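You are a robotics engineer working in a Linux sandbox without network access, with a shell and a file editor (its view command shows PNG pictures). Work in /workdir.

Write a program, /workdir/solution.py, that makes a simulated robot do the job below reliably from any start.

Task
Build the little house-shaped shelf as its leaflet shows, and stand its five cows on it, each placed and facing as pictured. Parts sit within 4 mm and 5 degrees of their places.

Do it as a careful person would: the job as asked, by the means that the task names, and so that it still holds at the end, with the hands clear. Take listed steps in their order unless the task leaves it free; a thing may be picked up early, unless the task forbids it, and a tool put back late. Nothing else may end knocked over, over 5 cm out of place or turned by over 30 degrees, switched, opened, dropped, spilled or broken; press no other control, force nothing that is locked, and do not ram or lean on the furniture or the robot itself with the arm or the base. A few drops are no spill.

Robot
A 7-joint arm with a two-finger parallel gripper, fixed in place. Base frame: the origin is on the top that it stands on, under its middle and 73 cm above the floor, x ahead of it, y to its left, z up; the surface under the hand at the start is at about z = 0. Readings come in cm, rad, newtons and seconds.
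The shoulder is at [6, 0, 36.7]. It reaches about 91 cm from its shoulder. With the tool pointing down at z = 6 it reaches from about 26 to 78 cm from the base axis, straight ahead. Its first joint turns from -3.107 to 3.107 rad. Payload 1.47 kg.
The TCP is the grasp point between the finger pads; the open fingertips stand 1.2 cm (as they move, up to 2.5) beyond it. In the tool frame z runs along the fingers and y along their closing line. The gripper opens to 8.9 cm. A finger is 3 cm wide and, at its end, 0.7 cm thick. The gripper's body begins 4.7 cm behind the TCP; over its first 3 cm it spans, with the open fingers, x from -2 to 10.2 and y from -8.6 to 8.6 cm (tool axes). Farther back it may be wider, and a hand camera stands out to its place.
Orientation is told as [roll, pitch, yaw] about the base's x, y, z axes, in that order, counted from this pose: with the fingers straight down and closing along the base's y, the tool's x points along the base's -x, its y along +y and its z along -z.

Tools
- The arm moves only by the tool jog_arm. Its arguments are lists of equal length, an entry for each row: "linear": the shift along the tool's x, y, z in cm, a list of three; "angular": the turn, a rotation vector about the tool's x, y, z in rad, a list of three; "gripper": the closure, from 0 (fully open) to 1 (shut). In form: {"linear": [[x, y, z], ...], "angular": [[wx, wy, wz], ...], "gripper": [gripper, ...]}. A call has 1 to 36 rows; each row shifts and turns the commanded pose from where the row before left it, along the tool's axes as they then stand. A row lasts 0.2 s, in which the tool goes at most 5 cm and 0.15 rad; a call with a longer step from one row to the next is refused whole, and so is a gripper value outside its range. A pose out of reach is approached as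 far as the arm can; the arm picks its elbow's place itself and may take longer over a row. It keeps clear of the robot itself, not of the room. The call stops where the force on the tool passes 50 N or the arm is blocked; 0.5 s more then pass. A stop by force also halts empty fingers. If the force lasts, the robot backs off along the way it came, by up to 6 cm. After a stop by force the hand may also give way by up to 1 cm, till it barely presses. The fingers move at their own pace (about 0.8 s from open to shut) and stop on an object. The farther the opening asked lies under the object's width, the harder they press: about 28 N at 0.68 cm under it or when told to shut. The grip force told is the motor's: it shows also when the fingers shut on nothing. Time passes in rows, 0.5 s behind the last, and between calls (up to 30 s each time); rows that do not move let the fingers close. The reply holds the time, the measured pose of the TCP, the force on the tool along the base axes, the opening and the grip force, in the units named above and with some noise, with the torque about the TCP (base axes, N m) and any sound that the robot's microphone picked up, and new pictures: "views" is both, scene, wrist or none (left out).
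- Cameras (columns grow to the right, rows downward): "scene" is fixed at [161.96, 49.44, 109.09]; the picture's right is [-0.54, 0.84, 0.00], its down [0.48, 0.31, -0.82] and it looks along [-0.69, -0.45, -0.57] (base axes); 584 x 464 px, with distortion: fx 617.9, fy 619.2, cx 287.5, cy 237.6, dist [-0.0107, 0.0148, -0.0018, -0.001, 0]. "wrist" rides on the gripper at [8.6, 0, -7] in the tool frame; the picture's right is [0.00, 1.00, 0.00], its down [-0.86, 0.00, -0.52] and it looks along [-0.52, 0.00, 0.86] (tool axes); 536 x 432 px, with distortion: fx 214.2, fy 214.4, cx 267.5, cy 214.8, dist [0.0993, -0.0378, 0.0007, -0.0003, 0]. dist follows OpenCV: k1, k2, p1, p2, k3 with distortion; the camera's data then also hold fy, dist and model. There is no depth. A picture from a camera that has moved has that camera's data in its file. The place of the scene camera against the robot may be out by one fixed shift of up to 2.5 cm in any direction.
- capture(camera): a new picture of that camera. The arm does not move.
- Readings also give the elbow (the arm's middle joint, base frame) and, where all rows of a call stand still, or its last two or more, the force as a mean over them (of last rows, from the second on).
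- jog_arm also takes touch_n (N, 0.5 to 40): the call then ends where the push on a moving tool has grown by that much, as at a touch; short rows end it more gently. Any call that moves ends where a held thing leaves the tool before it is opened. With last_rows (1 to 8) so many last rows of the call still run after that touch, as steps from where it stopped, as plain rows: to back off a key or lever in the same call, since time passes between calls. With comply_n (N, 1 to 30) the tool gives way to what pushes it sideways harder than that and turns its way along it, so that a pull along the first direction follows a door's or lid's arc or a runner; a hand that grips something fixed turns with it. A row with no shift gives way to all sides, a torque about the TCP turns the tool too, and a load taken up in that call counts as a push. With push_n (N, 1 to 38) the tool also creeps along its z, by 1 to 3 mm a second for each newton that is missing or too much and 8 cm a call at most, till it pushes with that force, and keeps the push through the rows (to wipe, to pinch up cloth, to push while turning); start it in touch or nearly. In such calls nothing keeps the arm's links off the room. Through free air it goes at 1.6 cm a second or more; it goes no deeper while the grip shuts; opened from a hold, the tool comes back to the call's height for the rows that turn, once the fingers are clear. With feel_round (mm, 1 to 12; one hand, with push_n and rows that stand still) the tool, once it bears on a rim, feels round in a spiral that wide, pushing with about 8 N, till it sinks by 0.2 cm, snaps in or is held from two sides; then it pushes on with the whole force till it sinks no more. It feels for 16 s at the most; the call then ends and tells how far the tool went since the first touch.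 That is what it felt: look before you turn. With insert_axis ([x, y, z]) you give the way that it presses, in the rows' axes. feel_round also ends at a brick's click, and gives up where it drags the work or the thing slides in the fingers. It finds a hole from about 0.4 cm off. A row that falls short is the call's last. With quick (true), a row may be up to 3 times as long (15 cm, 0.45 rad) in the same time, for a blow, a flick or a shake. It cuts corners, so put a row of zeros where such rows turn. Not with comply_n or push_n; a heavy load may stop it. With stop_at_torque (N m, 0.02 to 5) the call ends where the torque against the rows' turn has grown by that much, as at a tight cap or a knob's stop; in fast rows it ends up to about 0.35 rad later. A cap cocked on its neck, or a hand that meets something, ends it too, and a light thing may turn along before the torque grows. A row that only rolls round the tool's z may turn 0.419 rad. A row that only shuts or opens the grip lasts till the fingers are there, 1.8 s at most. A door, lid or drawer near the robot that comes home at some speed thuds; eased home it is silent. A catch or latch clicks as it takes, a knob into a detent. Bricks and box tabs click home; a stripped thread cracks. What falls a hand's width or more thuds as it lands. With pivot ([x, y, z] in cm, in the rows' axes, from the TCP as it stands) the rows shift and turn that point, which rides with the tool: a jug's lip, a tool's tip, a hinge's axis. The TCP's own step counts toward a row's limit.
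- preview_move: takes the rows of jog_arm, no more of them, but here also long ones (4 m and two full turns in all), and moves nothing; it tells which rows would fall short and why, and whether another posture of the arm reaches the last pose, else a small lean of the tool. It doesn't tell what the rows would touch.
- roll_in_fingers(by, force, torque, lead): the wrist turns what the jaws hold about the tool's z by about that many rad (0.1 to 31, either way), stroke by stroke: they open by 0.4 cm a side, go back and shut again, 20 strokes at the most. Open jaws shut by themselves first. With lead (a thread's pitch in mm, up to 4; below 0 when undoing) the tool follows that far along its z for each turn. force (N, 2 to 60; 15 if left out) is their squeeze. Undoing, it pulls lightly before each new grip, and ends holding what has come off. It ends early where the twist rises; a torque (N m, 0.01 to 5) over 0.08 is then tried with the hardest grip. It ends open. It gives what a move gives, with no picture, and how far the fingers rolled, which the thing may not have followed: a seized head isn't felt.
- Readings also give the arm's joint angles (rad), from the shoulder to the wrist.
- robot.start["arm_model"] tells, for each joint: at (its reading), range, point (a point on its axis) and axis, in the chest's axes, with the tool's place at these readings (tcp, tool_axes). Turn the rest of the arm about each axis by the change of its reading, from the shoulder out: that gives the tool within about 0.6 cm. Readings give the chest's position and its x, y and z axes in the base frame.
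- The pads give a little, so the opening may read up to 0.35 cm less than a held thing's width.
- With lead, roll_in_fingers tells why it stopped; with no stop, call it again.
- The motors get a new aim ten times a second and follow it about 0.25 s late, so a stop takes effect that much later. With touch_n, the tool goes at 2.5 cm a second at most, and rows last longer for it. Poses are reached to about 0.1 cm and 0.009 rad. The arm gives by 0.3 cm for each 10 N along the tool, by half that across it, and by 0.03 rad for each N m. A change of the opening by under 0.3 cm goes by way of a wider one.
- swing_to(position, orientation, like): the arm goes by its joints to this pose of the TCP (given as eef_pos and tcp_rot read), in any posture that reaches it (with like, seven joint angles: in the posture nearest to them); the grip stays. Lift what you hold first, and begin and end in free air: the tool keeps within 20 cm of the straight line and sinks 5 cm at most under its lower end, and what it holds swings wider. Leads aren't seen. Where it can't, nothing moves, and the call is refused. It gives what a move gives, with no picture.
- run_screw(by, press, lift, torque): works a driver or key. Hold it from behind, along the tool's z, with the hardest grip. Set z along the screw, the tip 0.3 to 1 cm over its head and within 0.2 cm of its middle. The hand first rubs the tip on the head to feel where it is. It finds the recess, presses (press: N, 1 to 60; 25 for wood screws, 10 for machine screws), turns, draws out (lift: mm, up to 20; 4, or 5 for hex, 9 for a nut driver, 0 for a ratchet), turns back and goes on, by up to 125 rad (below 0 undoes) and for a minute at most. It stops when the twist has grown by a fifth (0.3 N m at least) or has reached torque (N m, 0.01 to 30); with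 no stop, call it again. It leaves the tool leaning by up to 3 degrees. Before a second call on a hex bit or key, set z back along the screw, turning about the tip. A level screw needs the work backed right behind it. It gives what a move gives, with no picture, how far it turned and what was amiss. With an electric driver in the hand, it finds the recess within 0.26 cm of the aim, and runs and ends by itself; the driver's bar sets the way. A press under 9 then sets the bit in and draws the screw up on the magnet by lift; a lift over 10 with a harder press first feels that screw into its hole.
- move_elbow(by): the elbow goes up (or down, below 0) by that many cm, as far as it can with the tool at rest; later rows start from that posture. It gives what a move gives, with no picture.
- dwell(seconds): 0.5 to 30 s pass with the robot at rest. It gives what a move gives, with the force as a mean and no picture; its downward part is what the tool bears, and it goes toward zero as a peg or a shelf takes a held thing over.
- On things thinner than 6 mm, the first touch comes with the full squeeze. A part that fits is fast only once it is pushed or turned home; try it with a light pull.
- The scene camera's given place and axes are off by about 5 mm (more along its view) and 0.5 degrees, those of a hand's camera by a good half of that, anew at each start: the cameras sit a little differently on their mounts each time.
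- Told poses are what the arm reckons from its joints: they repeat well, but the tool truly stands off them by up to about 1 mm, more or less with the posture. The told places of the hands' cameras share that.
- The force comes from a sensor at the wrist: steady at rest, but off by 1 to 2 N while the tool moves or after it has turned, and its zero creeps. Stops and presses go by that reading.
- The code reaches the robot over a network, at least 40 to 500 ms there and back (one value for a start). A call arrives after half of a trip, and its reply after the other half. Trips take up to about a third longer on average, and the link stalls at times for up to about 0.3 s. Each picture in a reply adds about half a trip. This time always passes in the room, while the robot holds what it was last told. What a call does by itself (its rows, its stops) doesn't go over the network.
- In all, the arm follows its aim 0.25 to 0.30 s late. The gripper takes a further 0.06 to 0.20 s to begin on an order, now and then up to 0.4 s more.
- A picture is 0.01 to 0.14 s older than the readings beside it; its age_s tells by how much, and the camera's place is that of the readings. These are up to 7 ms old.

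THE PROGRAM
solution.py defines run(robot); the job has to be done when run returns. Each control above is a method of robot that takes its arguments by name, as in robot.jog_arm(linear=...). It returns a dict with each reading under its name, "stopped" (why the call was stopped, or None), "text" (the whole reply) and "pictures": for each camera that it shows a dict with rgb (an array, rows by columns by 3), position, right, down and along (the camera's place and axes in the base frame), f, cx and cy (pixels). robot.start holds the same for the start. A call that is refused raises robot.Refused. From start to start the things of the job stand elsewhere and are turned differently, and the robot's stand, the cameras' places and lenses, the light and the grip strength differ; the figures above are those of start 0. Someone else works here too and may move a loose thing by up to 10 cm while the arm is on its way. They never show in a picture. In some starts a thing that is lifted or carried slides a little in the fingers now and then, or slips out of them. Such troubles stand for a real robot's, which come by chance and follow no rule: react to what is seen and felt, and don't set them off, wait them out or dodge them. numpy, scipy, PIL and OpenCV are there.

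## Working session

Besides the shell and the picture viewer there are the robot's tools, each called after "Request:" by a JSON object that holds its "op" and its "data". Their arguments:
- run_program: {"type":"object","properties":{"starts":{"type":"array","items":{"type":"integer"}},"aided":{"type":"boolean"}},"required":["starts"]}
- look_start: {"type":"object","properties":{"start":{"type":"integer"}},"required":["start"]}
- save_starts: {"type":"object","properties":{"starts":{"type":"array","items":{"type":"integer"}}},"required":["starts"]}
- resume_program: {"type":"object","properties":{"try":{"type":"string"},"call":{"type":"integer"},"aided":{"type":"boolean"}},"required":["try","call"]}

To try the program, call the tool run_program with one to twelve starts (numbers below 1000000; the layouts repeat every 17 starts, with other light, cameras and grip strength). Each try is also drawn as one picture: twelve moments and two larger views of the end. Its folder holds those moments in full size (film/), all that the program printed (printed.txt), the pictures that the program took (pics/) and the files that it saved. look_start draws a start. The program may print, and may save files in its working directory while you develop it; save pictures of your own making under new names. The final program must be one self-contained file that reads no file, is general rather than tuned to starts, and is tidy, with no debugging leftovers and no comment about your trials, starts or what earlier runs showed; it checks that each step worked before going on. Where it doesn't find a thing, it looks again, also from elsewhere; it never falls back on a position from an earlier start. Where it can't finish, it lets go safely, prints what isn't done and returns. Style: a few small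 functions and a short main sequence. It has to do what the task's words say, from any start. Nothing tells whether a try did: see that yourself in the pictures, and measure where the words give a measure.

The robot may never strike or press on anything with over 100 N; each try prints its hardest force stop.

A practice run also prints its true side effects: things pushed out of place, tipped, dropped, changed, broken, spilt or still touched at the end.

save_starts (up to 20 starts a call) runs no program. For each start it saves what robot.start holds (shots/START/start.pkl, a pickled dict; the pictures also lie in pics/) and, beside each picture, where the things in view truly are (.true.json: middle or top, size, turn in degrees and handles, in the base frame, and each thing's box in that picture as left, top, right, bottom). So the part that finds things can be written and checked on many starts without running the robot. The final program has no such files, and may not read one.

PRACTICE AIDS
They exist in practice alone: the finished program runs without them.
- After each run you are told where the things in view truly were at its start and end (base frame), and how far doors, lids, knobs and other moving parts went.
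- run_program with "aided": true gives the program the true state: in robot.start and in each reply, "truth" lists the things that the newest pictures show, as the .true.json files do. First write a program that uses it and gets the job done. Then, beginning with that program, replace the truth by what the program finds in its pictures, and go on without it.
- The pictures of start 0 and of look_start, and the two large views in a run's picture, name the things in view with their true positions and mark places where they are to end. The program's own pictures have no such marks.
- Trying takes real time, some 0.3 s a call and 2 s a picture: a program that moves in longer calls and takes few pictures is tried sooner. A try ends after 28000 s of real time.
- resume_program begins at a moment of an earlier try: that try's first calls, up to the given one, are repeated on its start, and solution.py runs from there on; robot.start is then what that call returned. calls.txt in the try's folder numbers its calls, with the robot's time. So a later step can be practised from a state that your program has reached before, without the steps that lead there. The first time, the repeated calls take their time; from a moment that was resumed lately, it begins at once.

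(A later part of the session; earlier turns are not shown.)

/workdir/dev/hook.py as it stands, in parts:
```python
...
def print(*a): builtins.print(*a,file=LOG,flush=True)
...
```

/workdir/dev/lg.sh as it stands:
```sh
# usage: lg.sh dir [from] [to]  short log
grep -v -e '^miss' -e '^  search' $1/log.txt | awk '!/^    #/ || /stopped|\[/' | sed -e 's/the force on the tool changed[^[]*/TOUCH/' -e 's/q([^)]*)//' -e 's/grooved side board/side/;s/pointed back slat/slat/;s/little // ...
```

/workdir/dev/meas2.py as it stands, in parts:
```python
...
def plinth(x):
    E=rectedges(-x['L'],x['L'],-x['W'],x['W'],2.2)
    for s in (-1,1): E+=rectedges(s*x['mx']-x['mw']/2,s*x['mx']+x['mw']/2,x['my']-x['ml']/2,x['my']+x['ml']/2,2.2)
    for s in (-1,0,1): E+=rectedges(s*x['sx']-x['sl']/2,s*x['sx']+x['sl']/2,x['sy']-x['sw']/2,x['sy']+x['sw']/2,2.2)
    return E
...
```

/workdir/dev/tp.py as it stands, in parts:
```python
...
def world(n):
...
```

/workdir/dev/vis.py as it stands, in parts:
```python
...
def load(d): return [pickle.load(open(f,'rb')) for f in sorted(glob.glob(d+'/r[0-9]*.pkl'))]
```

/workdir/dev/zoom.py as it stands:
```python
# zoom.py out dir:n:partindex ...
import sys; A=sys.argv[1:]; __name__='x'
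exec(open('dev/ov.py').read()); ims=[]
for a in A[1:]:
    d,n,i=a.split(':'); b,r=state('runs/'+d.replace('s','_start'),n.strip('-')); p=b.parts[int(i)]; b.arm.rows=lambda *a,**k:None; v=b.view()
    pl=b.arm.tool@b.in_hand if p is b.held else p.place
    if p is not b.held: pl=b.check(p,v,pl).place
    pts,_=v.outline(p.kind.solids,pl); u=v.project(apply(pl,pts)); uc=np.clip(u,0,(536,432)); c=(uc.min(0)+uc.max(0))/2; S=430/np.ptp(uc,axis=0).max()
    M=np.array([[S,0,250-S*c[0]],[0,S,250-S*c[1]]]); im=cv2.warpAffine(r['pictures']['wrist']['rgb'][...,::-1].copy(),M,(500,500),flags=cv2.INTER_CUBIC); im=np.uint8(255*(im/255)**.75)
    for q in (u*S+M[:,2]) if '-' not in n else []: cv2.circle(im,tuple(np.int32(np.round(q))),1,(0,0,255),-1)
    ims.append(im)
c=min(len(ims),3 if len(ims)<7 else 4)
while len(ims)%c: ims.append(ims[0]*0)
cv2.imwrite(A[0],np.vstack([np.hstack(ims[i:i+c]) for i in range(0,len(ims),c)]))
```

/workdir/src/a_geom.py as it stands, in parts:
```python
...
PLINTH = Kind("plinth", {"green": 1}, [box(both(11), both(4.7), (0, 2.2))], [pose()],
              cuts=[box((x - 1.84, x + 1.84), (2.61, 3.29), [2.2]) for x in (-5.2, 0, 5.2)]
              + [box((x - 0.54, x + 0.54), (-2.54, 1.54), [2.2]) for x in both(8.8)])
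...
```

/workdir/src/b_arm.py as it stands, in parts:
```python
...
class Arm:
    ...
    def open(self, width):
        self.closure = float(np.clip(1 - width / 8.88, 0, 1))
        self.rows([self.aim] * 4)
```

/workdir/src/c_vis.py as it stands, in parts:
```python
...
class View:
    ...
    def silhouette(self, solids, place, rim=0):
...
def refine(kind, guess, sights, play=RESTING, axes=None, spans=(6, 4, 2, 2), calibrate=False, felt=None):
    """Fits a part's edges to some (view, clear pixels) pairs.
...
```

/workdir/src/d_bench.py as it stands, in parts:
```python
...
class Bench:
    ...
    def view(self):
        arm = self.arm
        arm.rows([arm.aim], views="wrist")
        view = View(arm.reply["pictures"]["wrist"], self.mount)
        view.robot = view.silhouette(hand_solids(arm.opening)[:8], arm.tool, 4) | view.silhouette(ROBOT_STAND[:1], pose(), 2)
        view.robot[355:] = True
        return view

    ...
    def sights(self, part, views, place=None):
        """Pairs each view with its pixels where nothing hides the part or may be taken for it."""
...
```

Request:
{"op": "run_program", "data": {"starts": [0,1,2,3,6,13], "aided": true}}

```text
start 0: the program ran to its end; ended at 585 s after 255 calls; force stops 0; side effects: none; picture: runs/012_start0/film.png
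truly, at the start (base frame, cm): green plinth middle [35.0, -32.1, 1.1], turned -176.0 degrees; grooved side board middle [65.0, -19.9, 1.7], turned 108.0 degrees; grooved side board middle [56.4, -22.6, 1.7], turned 108.0 degrees; pointed back slat middle [16.3, -21.3, 1.3], turned -157.0 degrees; pointed back slat middle [10.1, -23.9, 1.3], turned -157.0 degrees; pointed back slat middle [3.9, -26.5, 1.3], turned -157.0 degrees; sliding shelf board middle [41.1, -13.5, 0.5], turned 135.0 degrees; slotted top board middle [65.2, -46.3, 0.5], turned 46.0 degrees; gable roof middle [7.1, -43.2, 5.6], turned -170.0 degrees; little black cow middle [51.0, -39.6, 2.4], turned -162.0 degrees; little pink cow middle [50.0, -46.3, 2.4], turned 62.0 degrees; little brown cow middle [28.4, -41.9, 2.4], turned 98.0 degrees; little white cow middle [27.0, -16.3, 2.4], turned -102.0 degrees; little yellow cow middle [38.5, -41.6, 2.4], turned 15.0 degrees; cow shelf leaflet middle [32.9, -60.8, 13.3], turned 180.0 degrees; pine batten frame middle [10.0, -23.6, 0.5], turned -157.0 degrees
truly, at the end (base frame, cm): green plinth middle [34.9, -32.1, 1.1], turned -176.0 degrees; grooved side board middle [26.2, -32.2, 9.4], turned 4.0 degrees; grooved side board middle [43.7, -31.1, 9.4], turned -176.0 degrees; pointed back slat middle [16.3, -21.3, 1.3], turned -157.0 degrees; pointed back slat middle [10.1, -23.9, 1.3], turned -157.0 degrees; pointed back slat middle [3.9, -26.5, 1.3], turned -157.0 degrees; sliding shelf board middle [41.1, -13.5, 0.5], turned 135.0 degrees; slotted top board middle [65.2, -46.3, 0.5], turned 46.0 degrees; gable roof middle [7.1, -43.2, 5.6], turned -170.0 degrees; little black cow middle [38.9, -31.3, 4.6], turned 177.0 degrees; little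 pink cow middle [64.9, -67.8, 1.2], turned 109.0 degrees; little brown cow middle [28.4, -41.9, 2.4], turned 98.0 degrees; little white cow middle [27.0, -16.3, 2.4], turned -102.0 degrees; little yellow cow middle [38.5, -41.6, 2.4], turned 15.0 degrees; pine batten frame middle [60.7, -21.1, 0.5], turned -162.0 degrees; cow shelf leaflet middle [32.9, -60.8, 13.3], turned 180.0 degrees
, line 1031, in run
    move = plan(bench, step, failed)
  File "solution.py", line 1073, in g
    r=f(*a,**k); after(r,*a,**k); return r
  File "solution.py", line 847, in plan
    raise Setback(f"the hand cannot get at the {step.kind.name}")
<run_path>.Setback: the hand cannot get at the pink cow

start 1: the program ran to its end; ended at 383 s after 160 calls; force stops 0; side effects: none; picture: runs/012_start1/film.png
truly, at the start (base frame, cm): green plinth middle [35.3, -31.2, 1.1], turned 178.0 degrees; grooved side board middle [62.3, -15.1, 1.7], turned 101.0 degrees; grooved side board middle [53.5, -16.8, 1.7], turned 101.0 degrees; pointed back slat middle [13.4, -26.2, 1.3], turned 159.0 degrees; pointed back slat middle [7.1, -23.8, 1.3], turned 159.0 degrees; pointed back slat middle [0.9, -21.4, 1.3], turned 159.0 degrees; sliding shelf board middle [33.7, -10.2, 0.5], turned 146.0 degrees; slotted top board middle [67.3, -35.2, 0.5], turned 163.0 degrees; gable roof middle [8.7, -45.4, 5.6], turned -179.0 degrees; little black cow middle [51.5, -39.6, 2.4], turned 62.0 degrees; little pink cow middle [60.2, -46.5, 2.4], turned -165.0 degrees; little brown cow middle [40.1, -22.3, 2.4], turned 7.0 degrees; little white cow middle [35.7, -44.7, 2.4], turned 109.0 degrees; little yellow cow middle [44.3, -43.5, 2.4], turned 170.0 degrees; cow shelf leaflet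 middle [35.1, -60.3, 13.3], turned -179.0 degrees; pine batten frame middle [7.2, -23.5, 0.5], turned 159.0 degrees
truly, at the end (base frame, cm): green plinth middle [35.3, -31.2, 1.1], turned 178.0 degrees; grooved side board middle [26.5, -30.5, 9.4], turned -2.0 degrees; grooved side board middle [44.1, -31.0, 9.4], turned 178.0 degrees; pointed back slat middle [13.4, -26.2, 1.3], turned 159.0 degrees; pointed back slat middle [7.1, -23.8, 1.3], turned 159.0 degrees; pointed back slat middle [0.9, -21.4, 1.3], turned 159.0 degrees; sliding shelf board middle [33.7, -10.2, 0.5], turned 146.0 degrees; slotted top board middle [67.3, -35.2, 0.5], turned 163.0 degrees; gable roof middle [8.7, -45.4, 5.6], turned -179.0 degrees; little black cow middle [39.8, -30.2, 3.5], turned 158.0 degrees; little pink cow middle [60.2, -46.5, 2.4], turned -165.0 degrees; little brown cow middle [40.1, -22.3, 2.4], turned 7.0 degrees; little white cow middle [35.7, -44.7, 2.4], turned 109.0 degrees; little yellow cow middle [44.3, -43.5, 2.4], turned 170.0 degrees; pine batten frame middle [7.2, -23.5, 0.5], turned 159.0 degrees; starred arch middle [-16.0, -31.0, 3.2], turned -90.0 degrees
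 line 1031, in run
    move = plan(bench, step, failed)
  File "solution.py", line 1073, in g
    r=f(*a,**k); after(r,*a,**k); return r
  File "solution.py", line 847, in plan
    raise Setback(f"the hand cannot get at the {step.kind.name}")
<run_path>.Setback: the hand cannot get at the black cow

start 2: the program ran to its end; ended at 354 s after 176 calls; force stops 0; side effects: none; picture: runs/012_start2/film.png
truly, at the start (base frame, cm): green plinth middle [40.3, -26.5, 1.1], turned -171.0 degrees; grooved side board middle [70.5, -13.6, 1.7], turned 90.0 degrees; grooved side board middle [61.5, -13.7, 1.7], turned 90.0 degrees; pointed back slat middle [20.8, -24.7, 1.3], turned 169.0 degrees; pointed back slat middle [14.2, -23.4, 1.3], turned 169.0 degrees; pointed back slat middle [7.6, -22.2, 1.3], turned 169.0 degrees; sliding shelf board middle [35.5, -3.8, 0.5], turned -149.0 degrees; slotted top board middle [73.0, -38.7, 0.5], turned 133.0 degrees; gable roof middle [11.6, -39.0, 5.6], turned 179.0 degrees; little black cow middle [35.0, -38.2, 2.4], turned 90.0 degrees; little pink cow middle [60.6, -27.8, 2.4], turned 86.0 degrees; little brown cow middle [27.9, -38.9, 2.4], turned 90.0 degrees; little white cow middle [39.7, -39.3, 2.4], turned -91.0 degrees; little yellow cow middle [48.8, -37.2, 2.4], turned 82.0 degrees; pine batten frame middle [66.0, -13.5, 0.5], turned -180.0 degrees
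truly, at the end (base frame, cm): green plinth middle [40.3, -26.6, 1.1], turned -171.0 degrees; grooved side board middle [31.6, -27.6, 9.4], turned 10.0 degrees; grooved side board middle [48.9, -24.7, 9.4], turned -170.0 degrees; pointed back slat middle [20.8, -24.7, 1.3], turned 169.0 degrees; pointed back slat middle [14.2, -23.4, 1.3], turned 169.0 degrees; pointed back slat middle [7.6, -22.2, 1.3], turned 169.0 degrees; sliding shelf board middle [35.5, -3.8, 0.5], turned -149.0 degrees; slotted top board middle [73.0, -38.7, 0.5], turned 133.0 degrees; gable roof middle [11.6, -39.0, 5.6], turned 179.0 degrees; little black cow middle [44.4, -25.6, 4.6], turned -178.0 degrees; little pink cow middle [60.6, -27.8, 2.4], turned 86.0 degrees; little brown cow middle [27.9, -38.9, 2.4], turned 90.0 degrees; little white cow middle [39.7, -39.3, 2.4], turned -91.0 degrees; little yellow cow middle [48.8, -37.2, 2.4], turned 82.0 degrees; pine batten frame middle [14.2, -23.1, 0.5], turned 169.0 degrees; starred arch middle [-11.0, -26.0, 3.2], turned -90.0 degrees
 line 1031, in run
    move = plan(bench, step, failed)
  File "solution.py", line 1073, in g
    r=f(*a,**k); after(r,*a,**k); return r
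  File "solution.py", line 847, in plan
    raise Setback(f"the hand cannot get at the {step.kind.name}")
<run_path>.Setback: the hand cannot get at the black cow

start 3: the program ran to its end; ended at 677 s after 322 calls; force stops 0; side effects: none; picture: runs/012_start3/film.png
truly, at the start (base frame, cm): green plinth middle [44.6, -27.3, 1.1], turned -177.0 degrees; grooved side board middle [77.6, -17.1, 1.7], turned 103.0 degrees; grooved side board middle [68.8, -19.2, 1.7], turned 103.0 degrees; pointed back slat middle [25.3, -17.7, 1.3], turned -178.0 degrees; pointed back slat middle [18.6, -18.0, 1.3], turned -178.0 degrees; pointed back slat middle [11.9, -18.2, 1.3], turned -178.0 degrees; sliding shelf board middle [55.8, -6.7, 0.5], turned 88.0 degrees; slotted top board middle [74.9, -36.4, 0.5], turned -180.0 degrees; gable roof middle [20.7, -37.4, 5.6], turned -179.0 degrees; little black cow middle [38.1, -3.8, 2.4], turned -32.0 degrees; little pink cow middle [70.6, -45.5, 2.4], turned -150.0 degrees; little brown cow middle [36.5, -17.6, 2.4], turned -145.0 degrees; little white cow middle [37.3, -38.7, 2.4], turned 110.0 degrees; little yellow cow middle [46.3, -39.2, 2.4], turned 1.0 degrees; cow shelf leaflet middle [43.7, -53.9, 13.3], turned -179.0 degrees; pine batten frame middle [18.6, -17.7, 0.5], turned -178.0 degrees
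truly, at the end (base frame, cm): green plinth middle [44.6, -27.3, 1.1], turned -177.0 degrees; grooved side board middle [35.8, -27.4, 9.4], turned 3.0 degrees; grooved side board middle [53.4, -26.3, 9.4], turned -177.0 degrees; pointed back slat middle [25.3, -17.7, 1.3], turned -178.0 degrees; pointed back slat middle [18.6, -18.0, 1.3], turned -178.0 degrees; pointed back slat middle [11.9, -18.2, 1.3], turned -178.0 degrees; sliding shelf board middle [55.8, -6.7, 0.5], turned 88.0 degrees; slotted top board middle [74.9, -36.4, 0.5], turned -180.0 degrees; gable roof middle [35.6, -0.6, 5.6], turned -180.0 degrees; little black cow middle [48.6, -26.7, 4.6], turned 179.0 degrees; little pink cow middle [70.6, -45.5, 2.4], turned -150.0 degrees; little brown cow middle [36.5, -17.6, 2.4], turned -145.0 degrees; little white cow middle [37.3, -38.7, 2.4], turned 110.0 degrees; little yellow cow middle [46.3, -39.2, 2.4], turned 1.0 degrees; cow shelf leaflet middle [43.7, -53.9, 13.3], turned -179.0 degrees
 line 1031, in run
    move = plan(bench, step, failed)
  File "solution.py", line 1073, in g
    r=f(*a,**k); after(r,*a,**k); return r
  File "solution.py", line 847, in plan
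    raise Setback(f"the hand cannot get at the {step.kind.name}")
<run_path>.Setback: the hand cannot get at the black cow

start 6: the program ran to its end; ended at 713 s after 271 calls; force stops 0; side effects: house cow black is still touched; picture: runs/012_start6/film.png
truly, at the start (base frame, cm): green plinth middle [34.9, -27.7, 1.1], turned 176.0 degrees; grooved side board middle [64.2, -22.9, 1.7], turned 82.0 degrees; grooved side board middle [55.3, -21.6, 1.7], turned 82.0 degrees; pointed back slat middle [17.4, -22.0, 1.3], turned 177.0 degrees; pointed back slat middle [10.7, -21.6, 1.3], turned 177.0 degrees; pointed back slat middle [4.0, -21.2, 1.3], turned 177.0 degrees; sliding shelf board middle [32.3, -11.4, 0.5], turned 151.0 degrees; slotted top board middle [65.0, -40.8, 0.5], turned 180.0 degrees; gable roof middle [8.5, -42.5, 5.6], turned -180.0 degrees; little black cow middle [63.9, -55.3, 2.4], turned -4.0 degrees; little pink cow middle [46.2, -37.8, 2.4], turned 99.0 degrees; little brown cow middle [2.5, -49.4, 2.4], turned -151.0 degrees; little white cow middle [31.4, -41.4, 2.4], turned 6.0 degrees; little yellow cow middle [45.7, -44.8, 2.4], turned 147.0 degrees; cow shelf leaflet middle [34.0, -61.1, 13.3], turned -178.0 degrees; pine batten frame middle [10.7, -21.3, 0.5], turned 177.0 degrees
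truly, at the end (base frame, cm): green plinth middle [34.9, -27.7, 1.1], turned 176.0 degrees; grooved side board middle [26.2, -26.7, 9.4], turned -4.0 degrees; grooved side board middle [43.7, -27.8, 9.4], turned 177.0 degrees; pointed back slat middle [17.4, -22.0, 1.3], turned 177.0 degrees; pointed back slat middle [10.7, -21.6, 1.3], turned 177.0 degrees; pointed back slat middle [4.0, -21.2, 1.3], turned 177.0 degrees; sliding shelf board middle [32.3, -11.4, 0.5], turned 151.0 degrees; slotted top board middle [65.0, -40.8, 0.5], turned 180.0 degrees; gable roof middle [8.5, -42.5, 5.6], turned -180.0 degrees; little black cow middle [38.0, -26.1, 21.3], turned 171.0 degrees; little pink cow middle [46.2, -37.8, 2.4], turned 99.0 degrees; little brown cow middle [2.5, -49.4, 2.4], turned -151.0 degrees; little white cow middle [31.4, -41.4, 2.4], turned 6.0 degrees; little yellow cow middle [45.7, -44.8, 2.4], turned 147.0 degrees; pine batten frame middle [59.8, -22.1, 0.5], turned 172.0 degrees; pine batten frame middle [10.7, -21.3, 0.5], turned 177.0 degrees
solution.py", line 602, in travel_over
    return arm.swing(rise[i], fall[j])
           ~~~~~~~~~^^^^^^^^^^^^^^^^^^
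  File "solution.py", line 314, in swing
    raise Setback(f"the arm refused a move: {why}") from why
<run_path>.Setback: the arm refused a move: it found no way there; nothing moved

start 13: the program ran to its end; ended at 451 s after 208 calls; force stops 0; side effects: none; picture: runs/012_start13/film.png
truly, at the start (base frame, cm): green plinth middle [41.6, -6.2, 1.1], turned -134.0 degrees; grooved side board middle [23.6, 9.0, 1.7], turned -128.0 degrees; grooved side board middle [30.6, 3.4, 1.7], turned -128.0 degrees; pointed back slat middle [52.9, -29.7, 1.3], turned -30.0 degrees; pointed back slat middle [58.7, -33.0, 1.3], turned -30.0 degrees; pointed back slat middle [64.6, -36.3, 1.3], turned -30.0 degrees; sliding shelf board middle [44.7, -19.2, 0.5], turned 56.0 degrees; slotted top board middle [40.5, 17.5, 0.5], turned -49.0 degrees; gable roof middle [78.0, -16.1, 5.6], turned 129.0 degrees; little black cow middle [63.0, 1.9, 2.4], turned -119.0 degrees; little pink cow middle [53.8, -9.4, 2.4], turned 163.0 degrees; little brown cow middle [63.3, -5.8, 2.4], turned -130.0 degrees; little white cow middle [46.7, 27.8, 2.4], turned 153.0 degrees; little yellow cow middle [55.7, 5.8, 2.4], turned 153.0 degrees; pine batten frame middle [58.6, -33.3, 0.5], turned -30.0 degrees; pine batten frame middle [27.0, 6.1, 0.5], turned -38.0 degrees
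truly, at the end (base frame, cm): green plinth middle [41.6, -6.2, 1.1], turned -134.0 degrees; grooved side board middle [47.4, 0.4, 9.4], turned -134.0 degrees; grooved side board middle [35.1, -12.2, 9.4], turned 46.0 degrees; pointed back slat middle [52.9, -29.7, 1.3], turned -30.0 degrees; pointed back slat middle [58.7, -33.0, 1.3], turned -30.0 degrees; pointed back slat middle [64.6, -36.3, 1.3], turned -30.0 degrees; sliding shelf board middle [44.7, -19.2, 0.5], turned 56.0 degrees; slotted top board middle [40.5, 17.5, 0.5], turned -49.0 degrees; gable roof middle [78.0, -16.1, 5.6], turned 129.0 degrees; little black cow middle [43.2, -2.2, 4.6], turned -134.0 degrees; little pink cow middle [53.8, -9.4, 2.4], turned 163.0 degrees; little brown cow middle [63.3, -5.8, 2.4], turned -130.0 degrees; little white cow middle [46.7, 27.8, 2.4], turned 153.0 degrees; little yellow cow middle [55.7, 5.8, 2.4], turned 153.0 degrees; pine batten frame middle [58.6, -33.3, 0.5], turned -30.0 degrees; pine batten frame middle [27.0, 6.1, 0.5], turned -38.0 degrees
```

```bash
cd /workdir; sh dev/lg.sh runs/012_start2 | grep -v SURVEY | head -90; grep -h -e SETBACK -e PLAN runs/012_start{0,1,3,6}/log.txt | cut -c1-100
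```

```text
TRUE green plinth (40.3 -26.5 1.1) 0.0 0
PLAN#24 side board : 5 g0 home
check#28 side b q0.89 v0.83 c0.55 (0.10 -0.01 0.01)(0.0 0.0 -0.0)
check#28 pink c q0.00 v0.00 c0.00 (0.00 0.00 0.00)(-0.0 -0.0 -0.0)
check#32 side b q0.94 v0.58 c0.62 (-0.03 -0.01 0.01)(-0.0 0.0 -0.0)
check#34 side b q0.98 v0.57 c0.62 (-0.01 0.03 0.02)(0.1 0.1 -0.1)
TRUE side (-8.9 -0.4 13.9) 0.0 0
check#39 side b q0.88 v0.53 c0.52 (-0.13 0.06 0.07)(0.4 -0.3 -0.3)
check#39 plinth q0.99 v0.36 c0.66 (0.07 -0.01 -0.00)(0.0 -0.0 -0.1)
TRUE side (-8.7 -0.5 11.9) 0.0 0
check#43 side b q0.83 v0.45 c0.55 (-0.03 -0.00 0.01)(-0.2 -0.1 -0.1)
check#43 plinth q0.99 v0.32 c0.68 (-0.05 0.00 -0.00)(-0.0 -0.0 0.1)
push#45 to 0.80 at (-0.008 0.005 0.827) 
#46 jog 10 touch=4 t104 (46.83 -25.01 11.85) F(0.2 -0.1 0.4) w 5.6 28.0  stopped in row 10 
push#46 to -0.10 at (-0.037 0.010 0.057) TOUCH
TRUE side (-8.8 -0.5 9.4) 0.0 0
check#49 plinth q0.99 v0.22 c0.60 (0.04 -0.01 -0.00)(0.0 -0.0 -0.1)
check#49 side b q0.99 v0.60 c0.40 (-0.05 -0.01 0.05)(0.0 0.5 0.9)
PLAN#49 side board : 6 g2 park(62 -14 2)
check#56 top bo q0.00 v0.00 c0.00 (0.00 0.00 0.00)(0.0 -0.0 -0.0)
check#56 side b q0.91 v0.85 c0.55 (0.10 -0.02 0.01)(-0.0 0.0 0.0)
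check#56 pink c q0.00 v0.00 c0.00 (0.00 0.00 0.00)(0.0 0.0 0.0)
check#60 side b q0.98 v0.56 c0.64 (0.01 0.01 0.01)(-0.0 0.0 -0.1)
check#62 side b q0.98 v0.56 c0.45 (-0.01 -0.03 0.01)(-0.3 0.1 0.1)
PLAN#67 side board : 6 g0 home
check#71 side b q0.84 v0.84 c0.55 (-0.02 0.02 0.00)(0.0 -0.0 -0.0)
check#71 pink c q0.00 v0.00 c0.00 (0.00 0.00 0.00)(0.0 0.0 0.0)
check#75 side b q0.93 v0.57 c0.60 (-0.10 -0.00 0.00)(-0.0 0.0 0.2)
check#77 side b q0.96 v0.57 c0.60 (0.03 -0.04 -0.02)(0.0 -0.2 0.2)
TRUE side (9.0 -0.6 24.9) 0.0 3
check#81 side b q0.91 v0.57 c0.52 (0.25 -0.09 0.09)(-0.1 -3.3 -1.4)
check#81 plinth q0.93 v0.09 c0.00 (-0.11 0.01 -0.00)(-0.0 0.0 0.1)
TRUE side (8.8 -0.4 12.0) 1.0 1
check#85 side b q0.97 v0.48 c0.56 (0.02 0.00 -0.03)(0.4 -0.2 0.3)
check#85 plinth q0.99 v0.33 c0.68 (0.03 -0.02 -0.00)(-0.0 0.0 -0.1)
#87 jog 18 touch=4 t183 (33.71 -27.09 13.43) F(0.5 -0.2 0.1) w 5.6 27.7  stopped in row 13 
push#87 to 0.80 at (0.072 0.064 1.411) TOUCH
TRUE side (8.7 -0.5 11.4) 1.0 0
check#89 side b q0.62 v0.43 c-0.01 (-0.23 -0.02 0.16)(0.4 -3.7 -0.4)
check#89 plinth q0.99 v0.33 c0.63 (-0.00 -0.02 -0.00)(-0.0 0.0 0.1)
#93 jog 18 touch=4 t191 (33.30 -27.11 13.76) F(0.2 0.1 0.8) w 5.6 27.5  stopped in row 5 
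push#93 to 0.80 at (-0.047 -0.019 1.764) TOUCH
TRUE side (8.9 -0.5 11.3) 1.0 4
check#95 side b q0.93 v0.42 c0.51 (0.13 0.03 -0.15)(-0.1 2.0 0.7)
check#95 plinth q0.99 v0.28 c0.63 (-0.01 0.03 -0.00)(-0.0 0.0 0.0)
#97 jog 19 touch=4 t196 (33.56 -27.05 13.72) F(0.5 -0.1 0.8) w 5.6 27.6  stopped in row 8 
push#97 to 0.80 at (-0.020 -0.125 1.648) TOUCH
TRUE side (8.8 -0.5 11.4) 1.0 2
check#99 side b q0.94 v0.44 c0.58 (0.11 0.01 -0.04)(-0.1 1.8 0.4)
check#99 plinth q0.99 v0.31 c0.68 (0.02 0.00 -0.00)(-0.0 0.0 0.0)
push#101 to 0.80 at (0.101 0.118 0.912) 
push#102 to -0.10 at (0.029 0.152 -0.006) 
TRUE green plinth (40.3 -26.6 1.1) 0.0 0
TRUE side (8.7 -0.4 9.4) 1.0 0
TRUE side (-8.8 -0.5 9.4) 1.0 0
check#105 plinth q0.99 v0.25 c0.64 (-0.03 0.07 -0.00)(-0.0 0.0 0.2)
check#105 side b q0.96 v0.69 c0.51 (0.04 0.03 0.04)(-0.0 -0.4 0.8)
PLAN#105 black cow : 14 g14 home
check#110 roof q0.44 v0.09 c0.00 (0.06 0.02 -0.00)(0.0 -0.0 0.1)
check#110 slat q0.21 v0.13 c0.00 (-1.25 0.89 -0.00)(0.0 -0.0 -7.4)
check#110 black  q0.50 v0.71 c0.00 (0.01 -0.03 0.00)(0.0 0.0 -0.1)
check#114 black  q0.50 v0.35 c0.00 (-0.31 -0.14 -0.00)(-0.0 0.0 9.6)
check#116 black  q0.38 v0.33 c0.00 (0.02 0.01 -0.02)(0.3 0.0 0.4)
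TRUE black cow (-4.3 -0.3 22.2) -7.0 2
check#120 black  q0.83 v0.35 c0.00 (-0.13 -0.01 -0.07)(-0.7 -3.1 0.5)
check#120 plinth q0.99 v0.63 c0.71 (-0.01 -0.02 -0.00)(0.0 0.0 -0.0)
TRUE black cow (-4.2 -0.3 5.8) -7.0 4
check#124 black  q0.87 v0.28 c0.00 (-0.00 0.01 -0.02)(0.0 0.2 0.1)
check#124 plinth q1.00 v0.30 c0.61 (0.04 0.02 -0.00)(0.0 -0.0 -0.1)
push#126 to -0.10 at (0.009 -0.001 -0.066) 
TRUE black cow (-4.2 -0.3 4.6) -7.0 0
check#129 plinth q1.00 v0.35 c0.52 (0.01 0.01 -0.00)(0.0 0.0 0.0)
check#129 black  q0.24 v0.08 c0.00 (-0.21 0.13 -0.02)(-0.1 0.0 1.1)
SETBACK the black cow is not where it should be
Traceback (most recent call last):
File "solution.py", line 1084, in run
try: _run(Spy(robot))
~~~~^^^^^^^^^^^^
File "solution.py", line 1031, in run
move = plan(bench, step, failed)
File "solution.py", line 1073, in g
r=f(*a,**k); after(r,*a,**k); return r
File "solution.py", line 847, in plan
raise Setback(f"the hand cannot get at the {step.kind.name}")
<run_path>.Setback: the hand cannot get at the black cow

PLAN#23 side board : 5 g2 home
PLAN#47 side board : 6 g3 park(57 -22 2)
SETBACK the part slipped out of the fingers
PLAN#64 side board : 6 g16 park(57 -22 2)
PLAN#80 side board : 6 g6 home
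PLAN#108 black cow : 14 g2 home
SETBACK the black cow has shifted too far in the fingers
PLAN#134 black cow : 14 g4 home
PLAN#158 pink cow : 11 g1 home
SETBACK the pink cow has shifted too far in the fingers
PLAN#180 pink cow : 11 g2 home
SETBACK the pink cow has shifted too far in the fingers
PLAN#208 pink cow : 11 g3 home
SETBACK the pink cow has shifted too far in the fingers
PLAN#228 pink cow : 11 g4 home
SETBACK the held thing left the tool; the commanded pose is now the measured one
PLAN#23 side board : 5 g0 home
SETBACK the held thing left the tool; the commanded pose is now the measured one
PLAN#38 side board : 5 g1 home
PLAN#69 side board : 6 g0 home
PLAN#100 black cow : 14 g1 home
SETBACK the part slipped out of the fingers
PLAN#23 side board : 5 g16 park(70 1 1)
PLAN#41 side board : 5 g0 home
PLAN#69 side board : 6 g21 park(69 -19 2)
PLAN#91 side board : 6 g0 home
PLAN#120 black cow : 14 g1 home
SETBACK the black cow has shifted too far in the fingers
PLAN#154 black cow : 14 g2 home
SETBACK the black cow has shifted too far in the fingers
PLAN#186 black cow : 14 g3 home
SETBACK the black cow is not where it should be
PLAN#255 black cow : 2 g0 park(35 -1 0)
PLAN#272 black cow : 14 g43 park(10 -46 2)
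SETBACK the black cow is not where it should be
PLAN#23 side board : 5 g0 home
PLAN#50 side board : 6 g0 home
PLAN#78 black cow : 14 g60 park(71 -3 2)
SETBACK the part slipped out of the fingers
PLAN#93 black cow : 14 g33 park(71 -3 2)
PLAN#115 black cow : 14 g11 home
SETBACK the black cow has shifted too far in the fingers
PLAN#146 black cow : 14 g12 home
SETBACK the black cow has shifted too far in the fingers
PLAN#178 black cow : 14 g13 home
SETBACK the black cow has shifted too far in the fingers
PLAN#212 black cow : 14 g14 home
SETBACK the black cow has shifted too far in the fingers
PLAN#244 black cow : 14 g11 home
SETBACK the black cow has shifted too far in the fingers
```

```bash
cd /workdir; grep -h -E 'check.* (black|pink)' runs/012_start3/log.txt | head -8;  grep -h -E 'check.* pink' runs/012_start0/log.txt | tail -n +3| head -8; grep -h -E 'check.* black' runs/012_start13/log.txt | tail -9; for s in 0 1 6; do grep -B7 -E 'SETBACK.*(slipped|left the)' runs/012_start$s/log.txt | grep -v search | sed -e 's/q([^)]*)//' | cut -c1-150; done
```

```text
  check#127 black  q0.78 v0.70 c0.00 (0.02 -0.02 0.00)(-0.0 0.0 2.1)
  check#131 black  q0.58 v0.36 c0.00 (-0.16 -0.05 -0.00)(-0.0 -0.0 -6.2)
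  check#133 black  q0.66 v0.40 c0.00 (-0.04 0.01 -0.01)(-0.0 -0.0 0.6)
  check#139 black  q0.63 v0.36 c0.00 (-0.03 0.02 0.01)(-0.0 -0.0 0.8)
  check#143 black  q0.00 v0.00 c0.00 (0.00 0.00 -0.00)(0.0 -0.0 0.0)
  check#163 black  q0.78 v0.71 c0.00 (-0.00 0.03 0.00)(-0.0 -0.0 -0.3)
  check#167 black  q0.71 v0.32 c0.00 (0.05 0.13 0.00)(0.0 -0.0 2.1)
  check#169 black  q0.77 v0.33 c0.00 (0.03 -0.02 0.04)(-0.3 -0.3 -0.6)
  check#165 pink c q0.54 v0.73 c0.00 (0.02 0.13 0.00)(-0.0 -0.0 -1.1)
  check#169 pink c q0.32 v0.31 c0.00 (-0.13 0.22 0.00)(0.0 0.0 7.7)
  check#171 pink c q0.36 v0.33 c0.00 (-0.02 0.04 0.09)(-0.0 -0.2 -1.1)
  check#174 pink c q0.07 v0.32 c0.00 (-0.04 -0.01 0.05)(-0.1 0.4 0.6)
  check#185 pink c q0.69 v0.72 c0.00 (0.06 0.00 0.00)(0.0 0.0 0.9)
  check#189 pink c q0.46 v0.38 c0.00 (-0.20 -0.02 0.00)(0.0 0.0 4.7)
  check#191 pink c q0.55 v0.36 c0.00 (0.00 -0.00 -0.02)(0.7 -0.4 0.0)
  check#195 pink c q0.52 v0.35 c0.00 (0.04 -0.05 -0.03)(-0.5 -0.0 1.4)
  check#110 black  q0.49 v0.39 c0.00 (0.16 -0.15 0.00)(-0.0 -0.0 2.7)
  check#112 black  q0.63 v0.39 c0.00 (-0.03 0.03 0.08)(-0.2 0.8 0.3)
  check#115 black  q0.55 v0.36 c0.00 (-0.05 0.03 0.03)(-0.0 0.2 0.6)
  check#153 black  q0.00 v0.69 c0.00 (-0.46 0.28 0.00)(0.0 -0.0 1.8)
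  check#163 black  q0.00 v0.65 c0.00 (-0.08 0.30 0.00)(0.0 -0.0 0.8)
  check#173 black  q0.00 v0.64 c0.00 (-0.38 0.05 0.00)(0.0 -0.0 3.1)
  check#183 black  q0.00 v0.66 c0.00 (-0.01 0.27 0.00)(0.0 -0.0 0.7)
  check#193 black  q0.00 v0.68 c0.00 (0.00 0.32 0.00)(-0.0 0.0 -3.1)
  check#203 black  q0.00 v0.66 c0.00 (-0.17 0.23 0.00)(0.0 0.0 -1.3)
    #55 jog 1 touch=12 t143 (65.52 -21.25 6.28) F(-0.0 -0.2 0.1) w 6.8 0.1   
    #56 jog 7 touch=6 t145 (65.55 -21.20 3.68) F(0.1 0.2 -0.0) w 6.8 0.1   
    #57 jog 4  t147 (65.52 -21.28 3.70) F(-0.1 0.2 0.3) w 5.6 27.6   
    #58 jog 1 views=wrist t148 (65.52 -21.28 3.70) F(-0.2 0.1 0.1) w 5.6 28.0   
  check#58 side b q0.99 v0.58 c0.65 (0.00 -0.00 -0.02)(0.0 0.0 0.0)
    #59 jog 6  t151 (65.58 -21.30 6.73) F(0.1 0.3 0.1) w 0.0 17.2  stopped in row 6: the held thing left the tool; the commanded pose is now the measu
SETBACK the part slipped out of the fingers
--
    #237 jog 1 views=wrist t549 (50.07 -47.16 4.31) F(-0.3 0.4 2.5) w 2.0 27.6   
  check#237 pink c q0.32 v0.34 c0.00 (-0.18 -0.03 0.00)(0.0 0.0 7.0)
    #238 jog 5  t551 (50.04 -47.17 7.24) F(0.3 -0.2 -0.4) w 1.96 27.8   
    #239 jog 1 views=wrist t552 (50.07 -47.21 7.27) F(-0.0 -0.3 -0.2) w 1.96 27.8   
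  check#239 pink c q0.42 v0.34 c0.00 (0.02 -0.03 -0.03)(0.9 -0.3 0.4)
    #240 jog 8  t556 (50.05 -47.17 25.28) F(-0.3 -0.5 -0.1) w 1.96 28.0   
    #241 swi 0  t558 (46.77 -41.56 23.05) F(0.1 -0.9 -0.4) w 0.0 22.3  the held thing left the tool; the commanded pose is now the measured one ['hear
SETBACK the held thing left the tool; the commanded pose is now the measured one
    #31 jog 1 views=wrist t91 (53.88 -19.19 3.68) F(0.2 0.1 0.2) w 5.6 23.8   
  check#31 side b q0.96 v0.58 c0.62 (0.03 -0.00 0.02)(-0.0 -0.0 -0.1)
    #32 jog 6  t94 (53.91 -19.23 6.66) F(0.1 0.1 -0.7) w 5.6 23.8   
    #33 jog 1 views=wrist t94 (53.92 -19.23 6.63) F(0.1 0.1 -0.5) w 5.6 23.8   
  check#33 side b q0.95 v0.57 c0.62 (0.01 0.03 0.01)(-0.1 -0.2 0.0)
    #34 swi 0  t97 (56.79 -21.49 12.51) F(-0.6 0.3 -0.9) w 5.6 24.0   
    #35 swi 0  t100 (54.33 -26.24 15.70) F(0.3 1.4 -0.5) w 0.0 19.8  the held thing left the tool; the commanded pose is now the measured one 
SETBACK the held thing left the tool; the commanded pose is now the measured one
--
    #116 swi 0  t279 (40.18 -30.35 25.96) F(-1.1 0.6 -0.6) w 2.0 24.2   
    #117 jog 1 views=wrist t280 (40.20 -30.36 25.96) F(-1.2 0.5 -0.5) w 2.0 24.1   
      TRUE little black cow (-3.9 -0.5 24.0) 2.0 0
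  check#117 black  q0.66 v0.37 c0.00 (0.07 -0.01 0.01)(-0.2 -0.3 0.0)
  check#117 plinth q0.99 v0.40 c0.65 (-0.01 -0.03 -0.00)(-0.0 -0.0 -0.1)
    #118 jog 1 touch=12 t282 (40.13 -30.29 25.96) F(0.1 0.0 -0.3) w 2.0 23.0   
    #119 jog 13 touch=12 t286 (40.16 -30.37 19.18) F(0.1 -0.1 -0.0) w 0.0 19.0  stopped in row 6: the held thing left the tool; the commanded pose is 
SETBACK the part slipped out of the fingers
  check#84 yellow q0.00 v0.00 c0.00 (0.00 0.00 0.00)(-0.0 -0.0 0.0)
  check#84 pink c q0.00 v0.00 c0.00 (0.00 0.00 0.00)(0.0 -0.0 0.0)
  check#84 black  q0.71 v0.94 c0.00 (-0.10 0.00 -0.00)(-0.0 -0.0 -0.4)
    #85 jog 1 touch=12 t228 (63.24 -53.76 9.53) F(-0.2 -0.0 -0.2) w 6.53 0.1   
    #86 jog 12 touch=6 t231 (63.21 -53.85 5.16) F(0.0 -0.3 0.1) w 6.49 0.1   
    #87 jog 4  t233 (63.44 -53.76 5.44) F(-0.3 0.5 3.2) w 0.99 27.1  stopped in row 3: the held thing left the tool; the commanded pose is now the mea
SETBACK the part slipped out of the fingers
```

```bash
cd /workdir; python dev/zoom.py v/a.png 012s2:110:14 012s2:114:14 012s2:124:14 012s2:129:14 012s0:169:11 012s0:174:11 012s13:153:14 012s3:143:14
```

```text
(no output)
```

View /workdir/v/a.png

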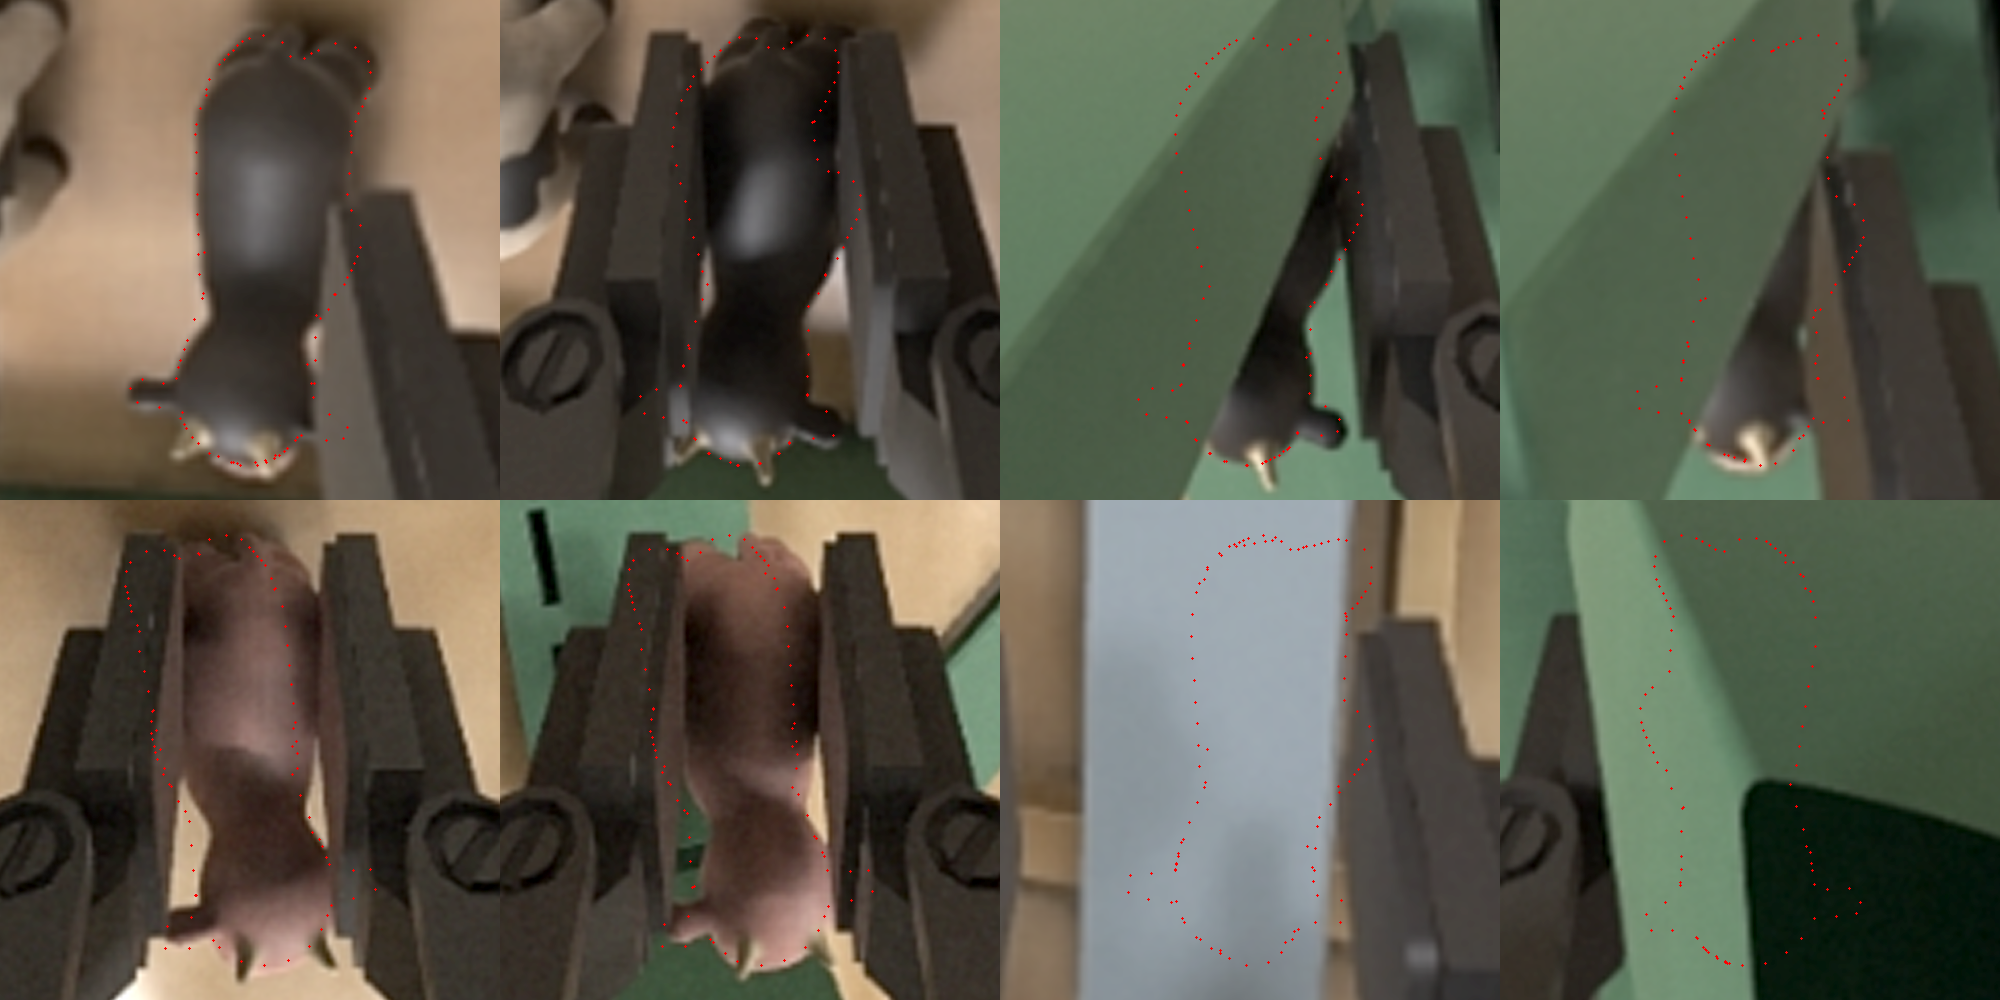

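```bash
cd /workdir; cat > dev/col3.py <<'EOF'
import sys,time; A=sys.argv[1:]; __name__='x'
exec(open('dev/tp.py').read())
import os
def views(d,b,N=4):
    V=[]
    for f in sorted(glob.glob(d+'/r[0-9]*.pkl'))[:N]:
        r=pickle.load(open(f,'rb')); b.arm.reply=r if isinstance(r,dict) else r[0]; V.append(b.view())
    return V
D={}
for d in sorted(glob.glob('runs/00[78]*'))+['runs/012_start0','runs/011_start11']:
    n=int(d.split('start')[1]); b=world(n%17); b.arm.rows=lambda *a,**k:None; V=views(d,b,9)
    refine(PLINTH,b.plinth.place,b.sights(b.plinth,V[:4]),calibrate=True,play=(.05,.05,.01,.001,.001,.01))
    T=[np.log(v.rgb+4)@np.float32([[1,0,0],[-1,1,1],[0,-1,0]]) for v in V]; o=[]
    W=[np.median(t[((t>(0.1,0.15,3.8))&(t<(0.55,0.7,6))).all(2)],0) for t in T]
    for i in (0,1,7,2,10,11,12,13,14):
        p=b.parts[i]; px=[t[cv2.erode(np.uint8(v.silhouette(p.kind.solids,p.place)&~v.robot),None)>0] for t,v in zip(T,V)]; D[n,i]=px
        m=np.median(np.vstack(px),0); o.append('%3d %3d %3d'%tuple(100*(m-(0,0,5))))
    D[n,'w']=W
    print('%2d'%n,'%3d %3d %3d'%tuple(100*(np.mean(W,0)-(0,0,5))),np.int32(100*np.std(W,0)),'|','|'.join(o))
pickle.dump(D,open('/tmp/col.pkl','wb'))
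EOF
echo "   wood        sd      |  green    | leaflet   | slat      | roof      | yellow    | pink      | brown     | white     | black"; python dev/col3.py 2>&1 | grep -v Warn
```

```text
   wood        sd      |  green    | leaflet   | slat      | roof      | yellow    | pink      | brown     | white     | black
 1  18  25  -3 [0 0 5] | -39  16 -18|  2   1  17|-10  -9  21| 97 -33 -125| 25  69  -1| 28   1   1| 34  25 -53|  4   2  18|  9   6 -112
 4  25  33  -2 [ 1  3 11] | -23  29 -20| 11  16  22| -1   0  12|110 -21 -135| 33  84  -4| 44  20 -18| 52  43 -50| 16  18  14| 21  19 -115
 7  18  26 -18 [0 0 4] | -36  16 -23|  3   3   3|-10  -8  15| 93 -27 -129| 27  72 -32| 31   4 -24| 34  23 -64|  7   8 -25|  7   3 -101
12  17  29  -5 [0 1 7] | -40  20 -18|  1   6  22|-11  -4  19| 99 -24 -139| 24  78  -4| 29   7 -12| 34  30 -51|  5   9   3|  9  10 -112
13  21  30 -34 [0 1 5] | -33  18 -39|  6   6 -21| -8  -5   2|104 -30 -151| 29  77 -31| 33   7 -35| 43  34 -94|  7   7 -10| 13  12 -140
15  27  31 -13 [ 1  1 10] | -26  22 -25| 10   7  13|  0  -2  15|115 -25 -141| 36  82 -26| 43  13 -34| 50  35 -71| 14  10   0| 22  15 -143
 2  23  33  -2 [ 0  1 11] | -29  23  -9|  9  13  18| -4  -1  24| 99 -28 -116| 34  85  -8| 38  14  -3| 43  35 -69|  9  12  34| 14  14 -106
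 3  24  35 -10 [0 0 8] | -30  28 -26|  6  10  14| -2   2  12|107 -23 -139| 30  79  -2| 33  10  -2| 49  42 -61| 10  13  13| 16  18 -91
 5  25  27 -26 [ 1  1 11] | -28  17 -38| 10   5 -19| -3  -7  -3|108 -31 -152| 35  76 -47| 36   4 -22| 48  31 -88| 11   5  -5| 16   5 -127
 6  22  31  -2 [ 0  1 10] | -32  21  -7|  6   8  27| -5  -3  24|102 -23 -118| 28  76   7| 34  10  -7| 48  40 -119|  9   9  19| 13  12 -94
 9  25  31 -28 [0 1 4] | -31  21 -37| 11  10 -21| -3  -4   2| 88 -19 -117| 37  85 -49| 39  10 -43| 49  36 -78| 10   7   9| 15   9 -115
 0  22  35  -5 [ 1  2 12] | -35  28 -24|  7  12  22| -5   1   6|103 -19 -129| 30  87  -8| 37  14 -26| 45  44 -87| 12  20 -10| 16  18 -106
11  20  28  -5 [0 0 4] | -36  19 -17|  5   5  12| -7  -5  22|104 -29 -133| 28  78  -4| 34   8 -24| 40  31 -67|  6   7  21| 11   9 -108
```

```bash
cd /workdir; grep -E -e 'search black' -e 'SETBACK' -e 'PLAN' -e 'views=' runs/012_start13/log.txt | sed -n '/PLAN.*black/,$p' | cut -c1-90 | head -32
```

```text
PLAN#86 black cow : 14 g1 home
    #91 jog 1 views=wrist t210 (62.96 3.08 9.07) F(-0.2 0.1 0.2) w 3.19 0.1 q(-0.1 0.6 0.2
  search black cow q0.78 v0.73 c0.00 (63.00 2.05 2.39)(0.0 -0.0 -118.6)
    #95 jog 1 views=wrist t218 (63.06 2.99 4.25) F(-0.1 0.2 1.3) w 2.05 22.8 q(-0.2 0.8 0.
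SETBACK the part slipped out of the fingers
    #101 jog 1 views=wrist t229 (57.94 2.70 15.12) F(0.1 -0.3 0.1) w 3.19 0.0 q(0.0 0.3 0.
  search black cow q0.73 v1.00 c0.00 (63.28 2.07 2.39)(-0.0 -0.0 -115.9)
PLAN#101 black cow : 14 g2 home
    #106 jog 1 views=wrist t238 (64.03 2.63 9.17) F(-0.2 0.1 0.2) w 3.19 0.2 q(-0.1 0.8 0.
  search black cow q0.75 v0.70 c0.00 (63.34 2.14 2.39)(-0.0 0.0 -116.0)
    #110 jog 1 views=wrist t247 (64.03 2.74 4.27) F(0.0 0.1 0.0) w 2.01 23.0 q(-0.2 0.9 0.
    #112 jog 1 views=wrist t250 (64.09 2.78 7.21) F(0.0 0.0 -0.2) w 2.01 22.7 q(-0.2 0.8 0
    #115 jog 1 views=wrist t256 (45.08 -2.75 25.04) F(-0.1 0.0 -0.1) w 2.01 23.1 q(-0.3 -0
SETBACK the part slipped out of the fingers
    #124 jog 1 views=wrist t277 (37.87 2.19 13.31) F(-0.1 0.0 -0.1) w 3.19 0.0 q(-0.0 -0.1
  search black cow q0.08 v0.22 c0.00 (47.00 -11.53 1.05)(27.3 112.0 112.0)
    #131 jog 1 views=wrist t290 (45.54 -7.76 15.14) F(0.0 -0.0 0.1) w 3.19 0.0 q(-0.4 0.2 
  search black cow q0.34 v0.03 c0.00 (46.14 -12.76 2.39)(-0.0 -0.0 -124.8)
    #138 jog 1 views=wrist t304 (37.88 2.16 13.31) F(0.0 0.0 0.0) w 3.19 0.1 q(0.1 -0.1 0.
  search black cow q0.10 v0.27 c0.00 (45.90 9.15 2.39)(0.0 -0.0 -143.4)
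    #142 jog 1 views=wrist t312 (52.82 -2.25 23.51) F(0.3 -0.2 -0.2) w 3.19 0.1 q(-0.0 -0.
  search black cow q0.33 v0.18 c0.00 (60.11 13.89 1.05)(-58.5 -83.9 83.9)
    #144 jog 1 views=wrist t316 (37.28 10.67 23.56) F(0.4 0.1 -0.1) w 3.19 0.0 q(0.3 -0.6 
  search black cow q0.29 v0.13 c0.00 (62.45 11.67 1.05)(88.7 -18.2 -18.2)
    #146 jog 1 views=wrist t320 (29.06 -2.64 24.97) F(0.6 -0.1 -0.3) w 3.19 0.1 q(-0.1 -0.
  search black cow q0.23 v0.84 c0.00 (9.82 -0.73 1.05)(-45.2 97.8 -97.8)
    #148 jog 1 views=wrist t326 (45.00 -18.66 25.00) F(0.5 -0.1 -0.5) w 3.19 0.1 q(-0.4 -0
  search black cow q0.61 v0.39 c0.00 (51.71 -28.67 2.39)(-0.0 -0.0 62.2)
PLAN#148 black cow : 14 g4 home
    #153 jog 1 views=wrist t338 (50.86 -29.17 9.22) F(-0.1 -0.1 0.1) w 3.19 0.1 q(-0.3 0.5
  search black cow q0.16 v0.18 c0.00 (56.85 -35.28 2.39)(0.0 -0.0 127.7)
  search black cow q0.16 v0.18 c0.00 (56.85 -35.28 2.39)(0.0 -0.0 127.7)
```

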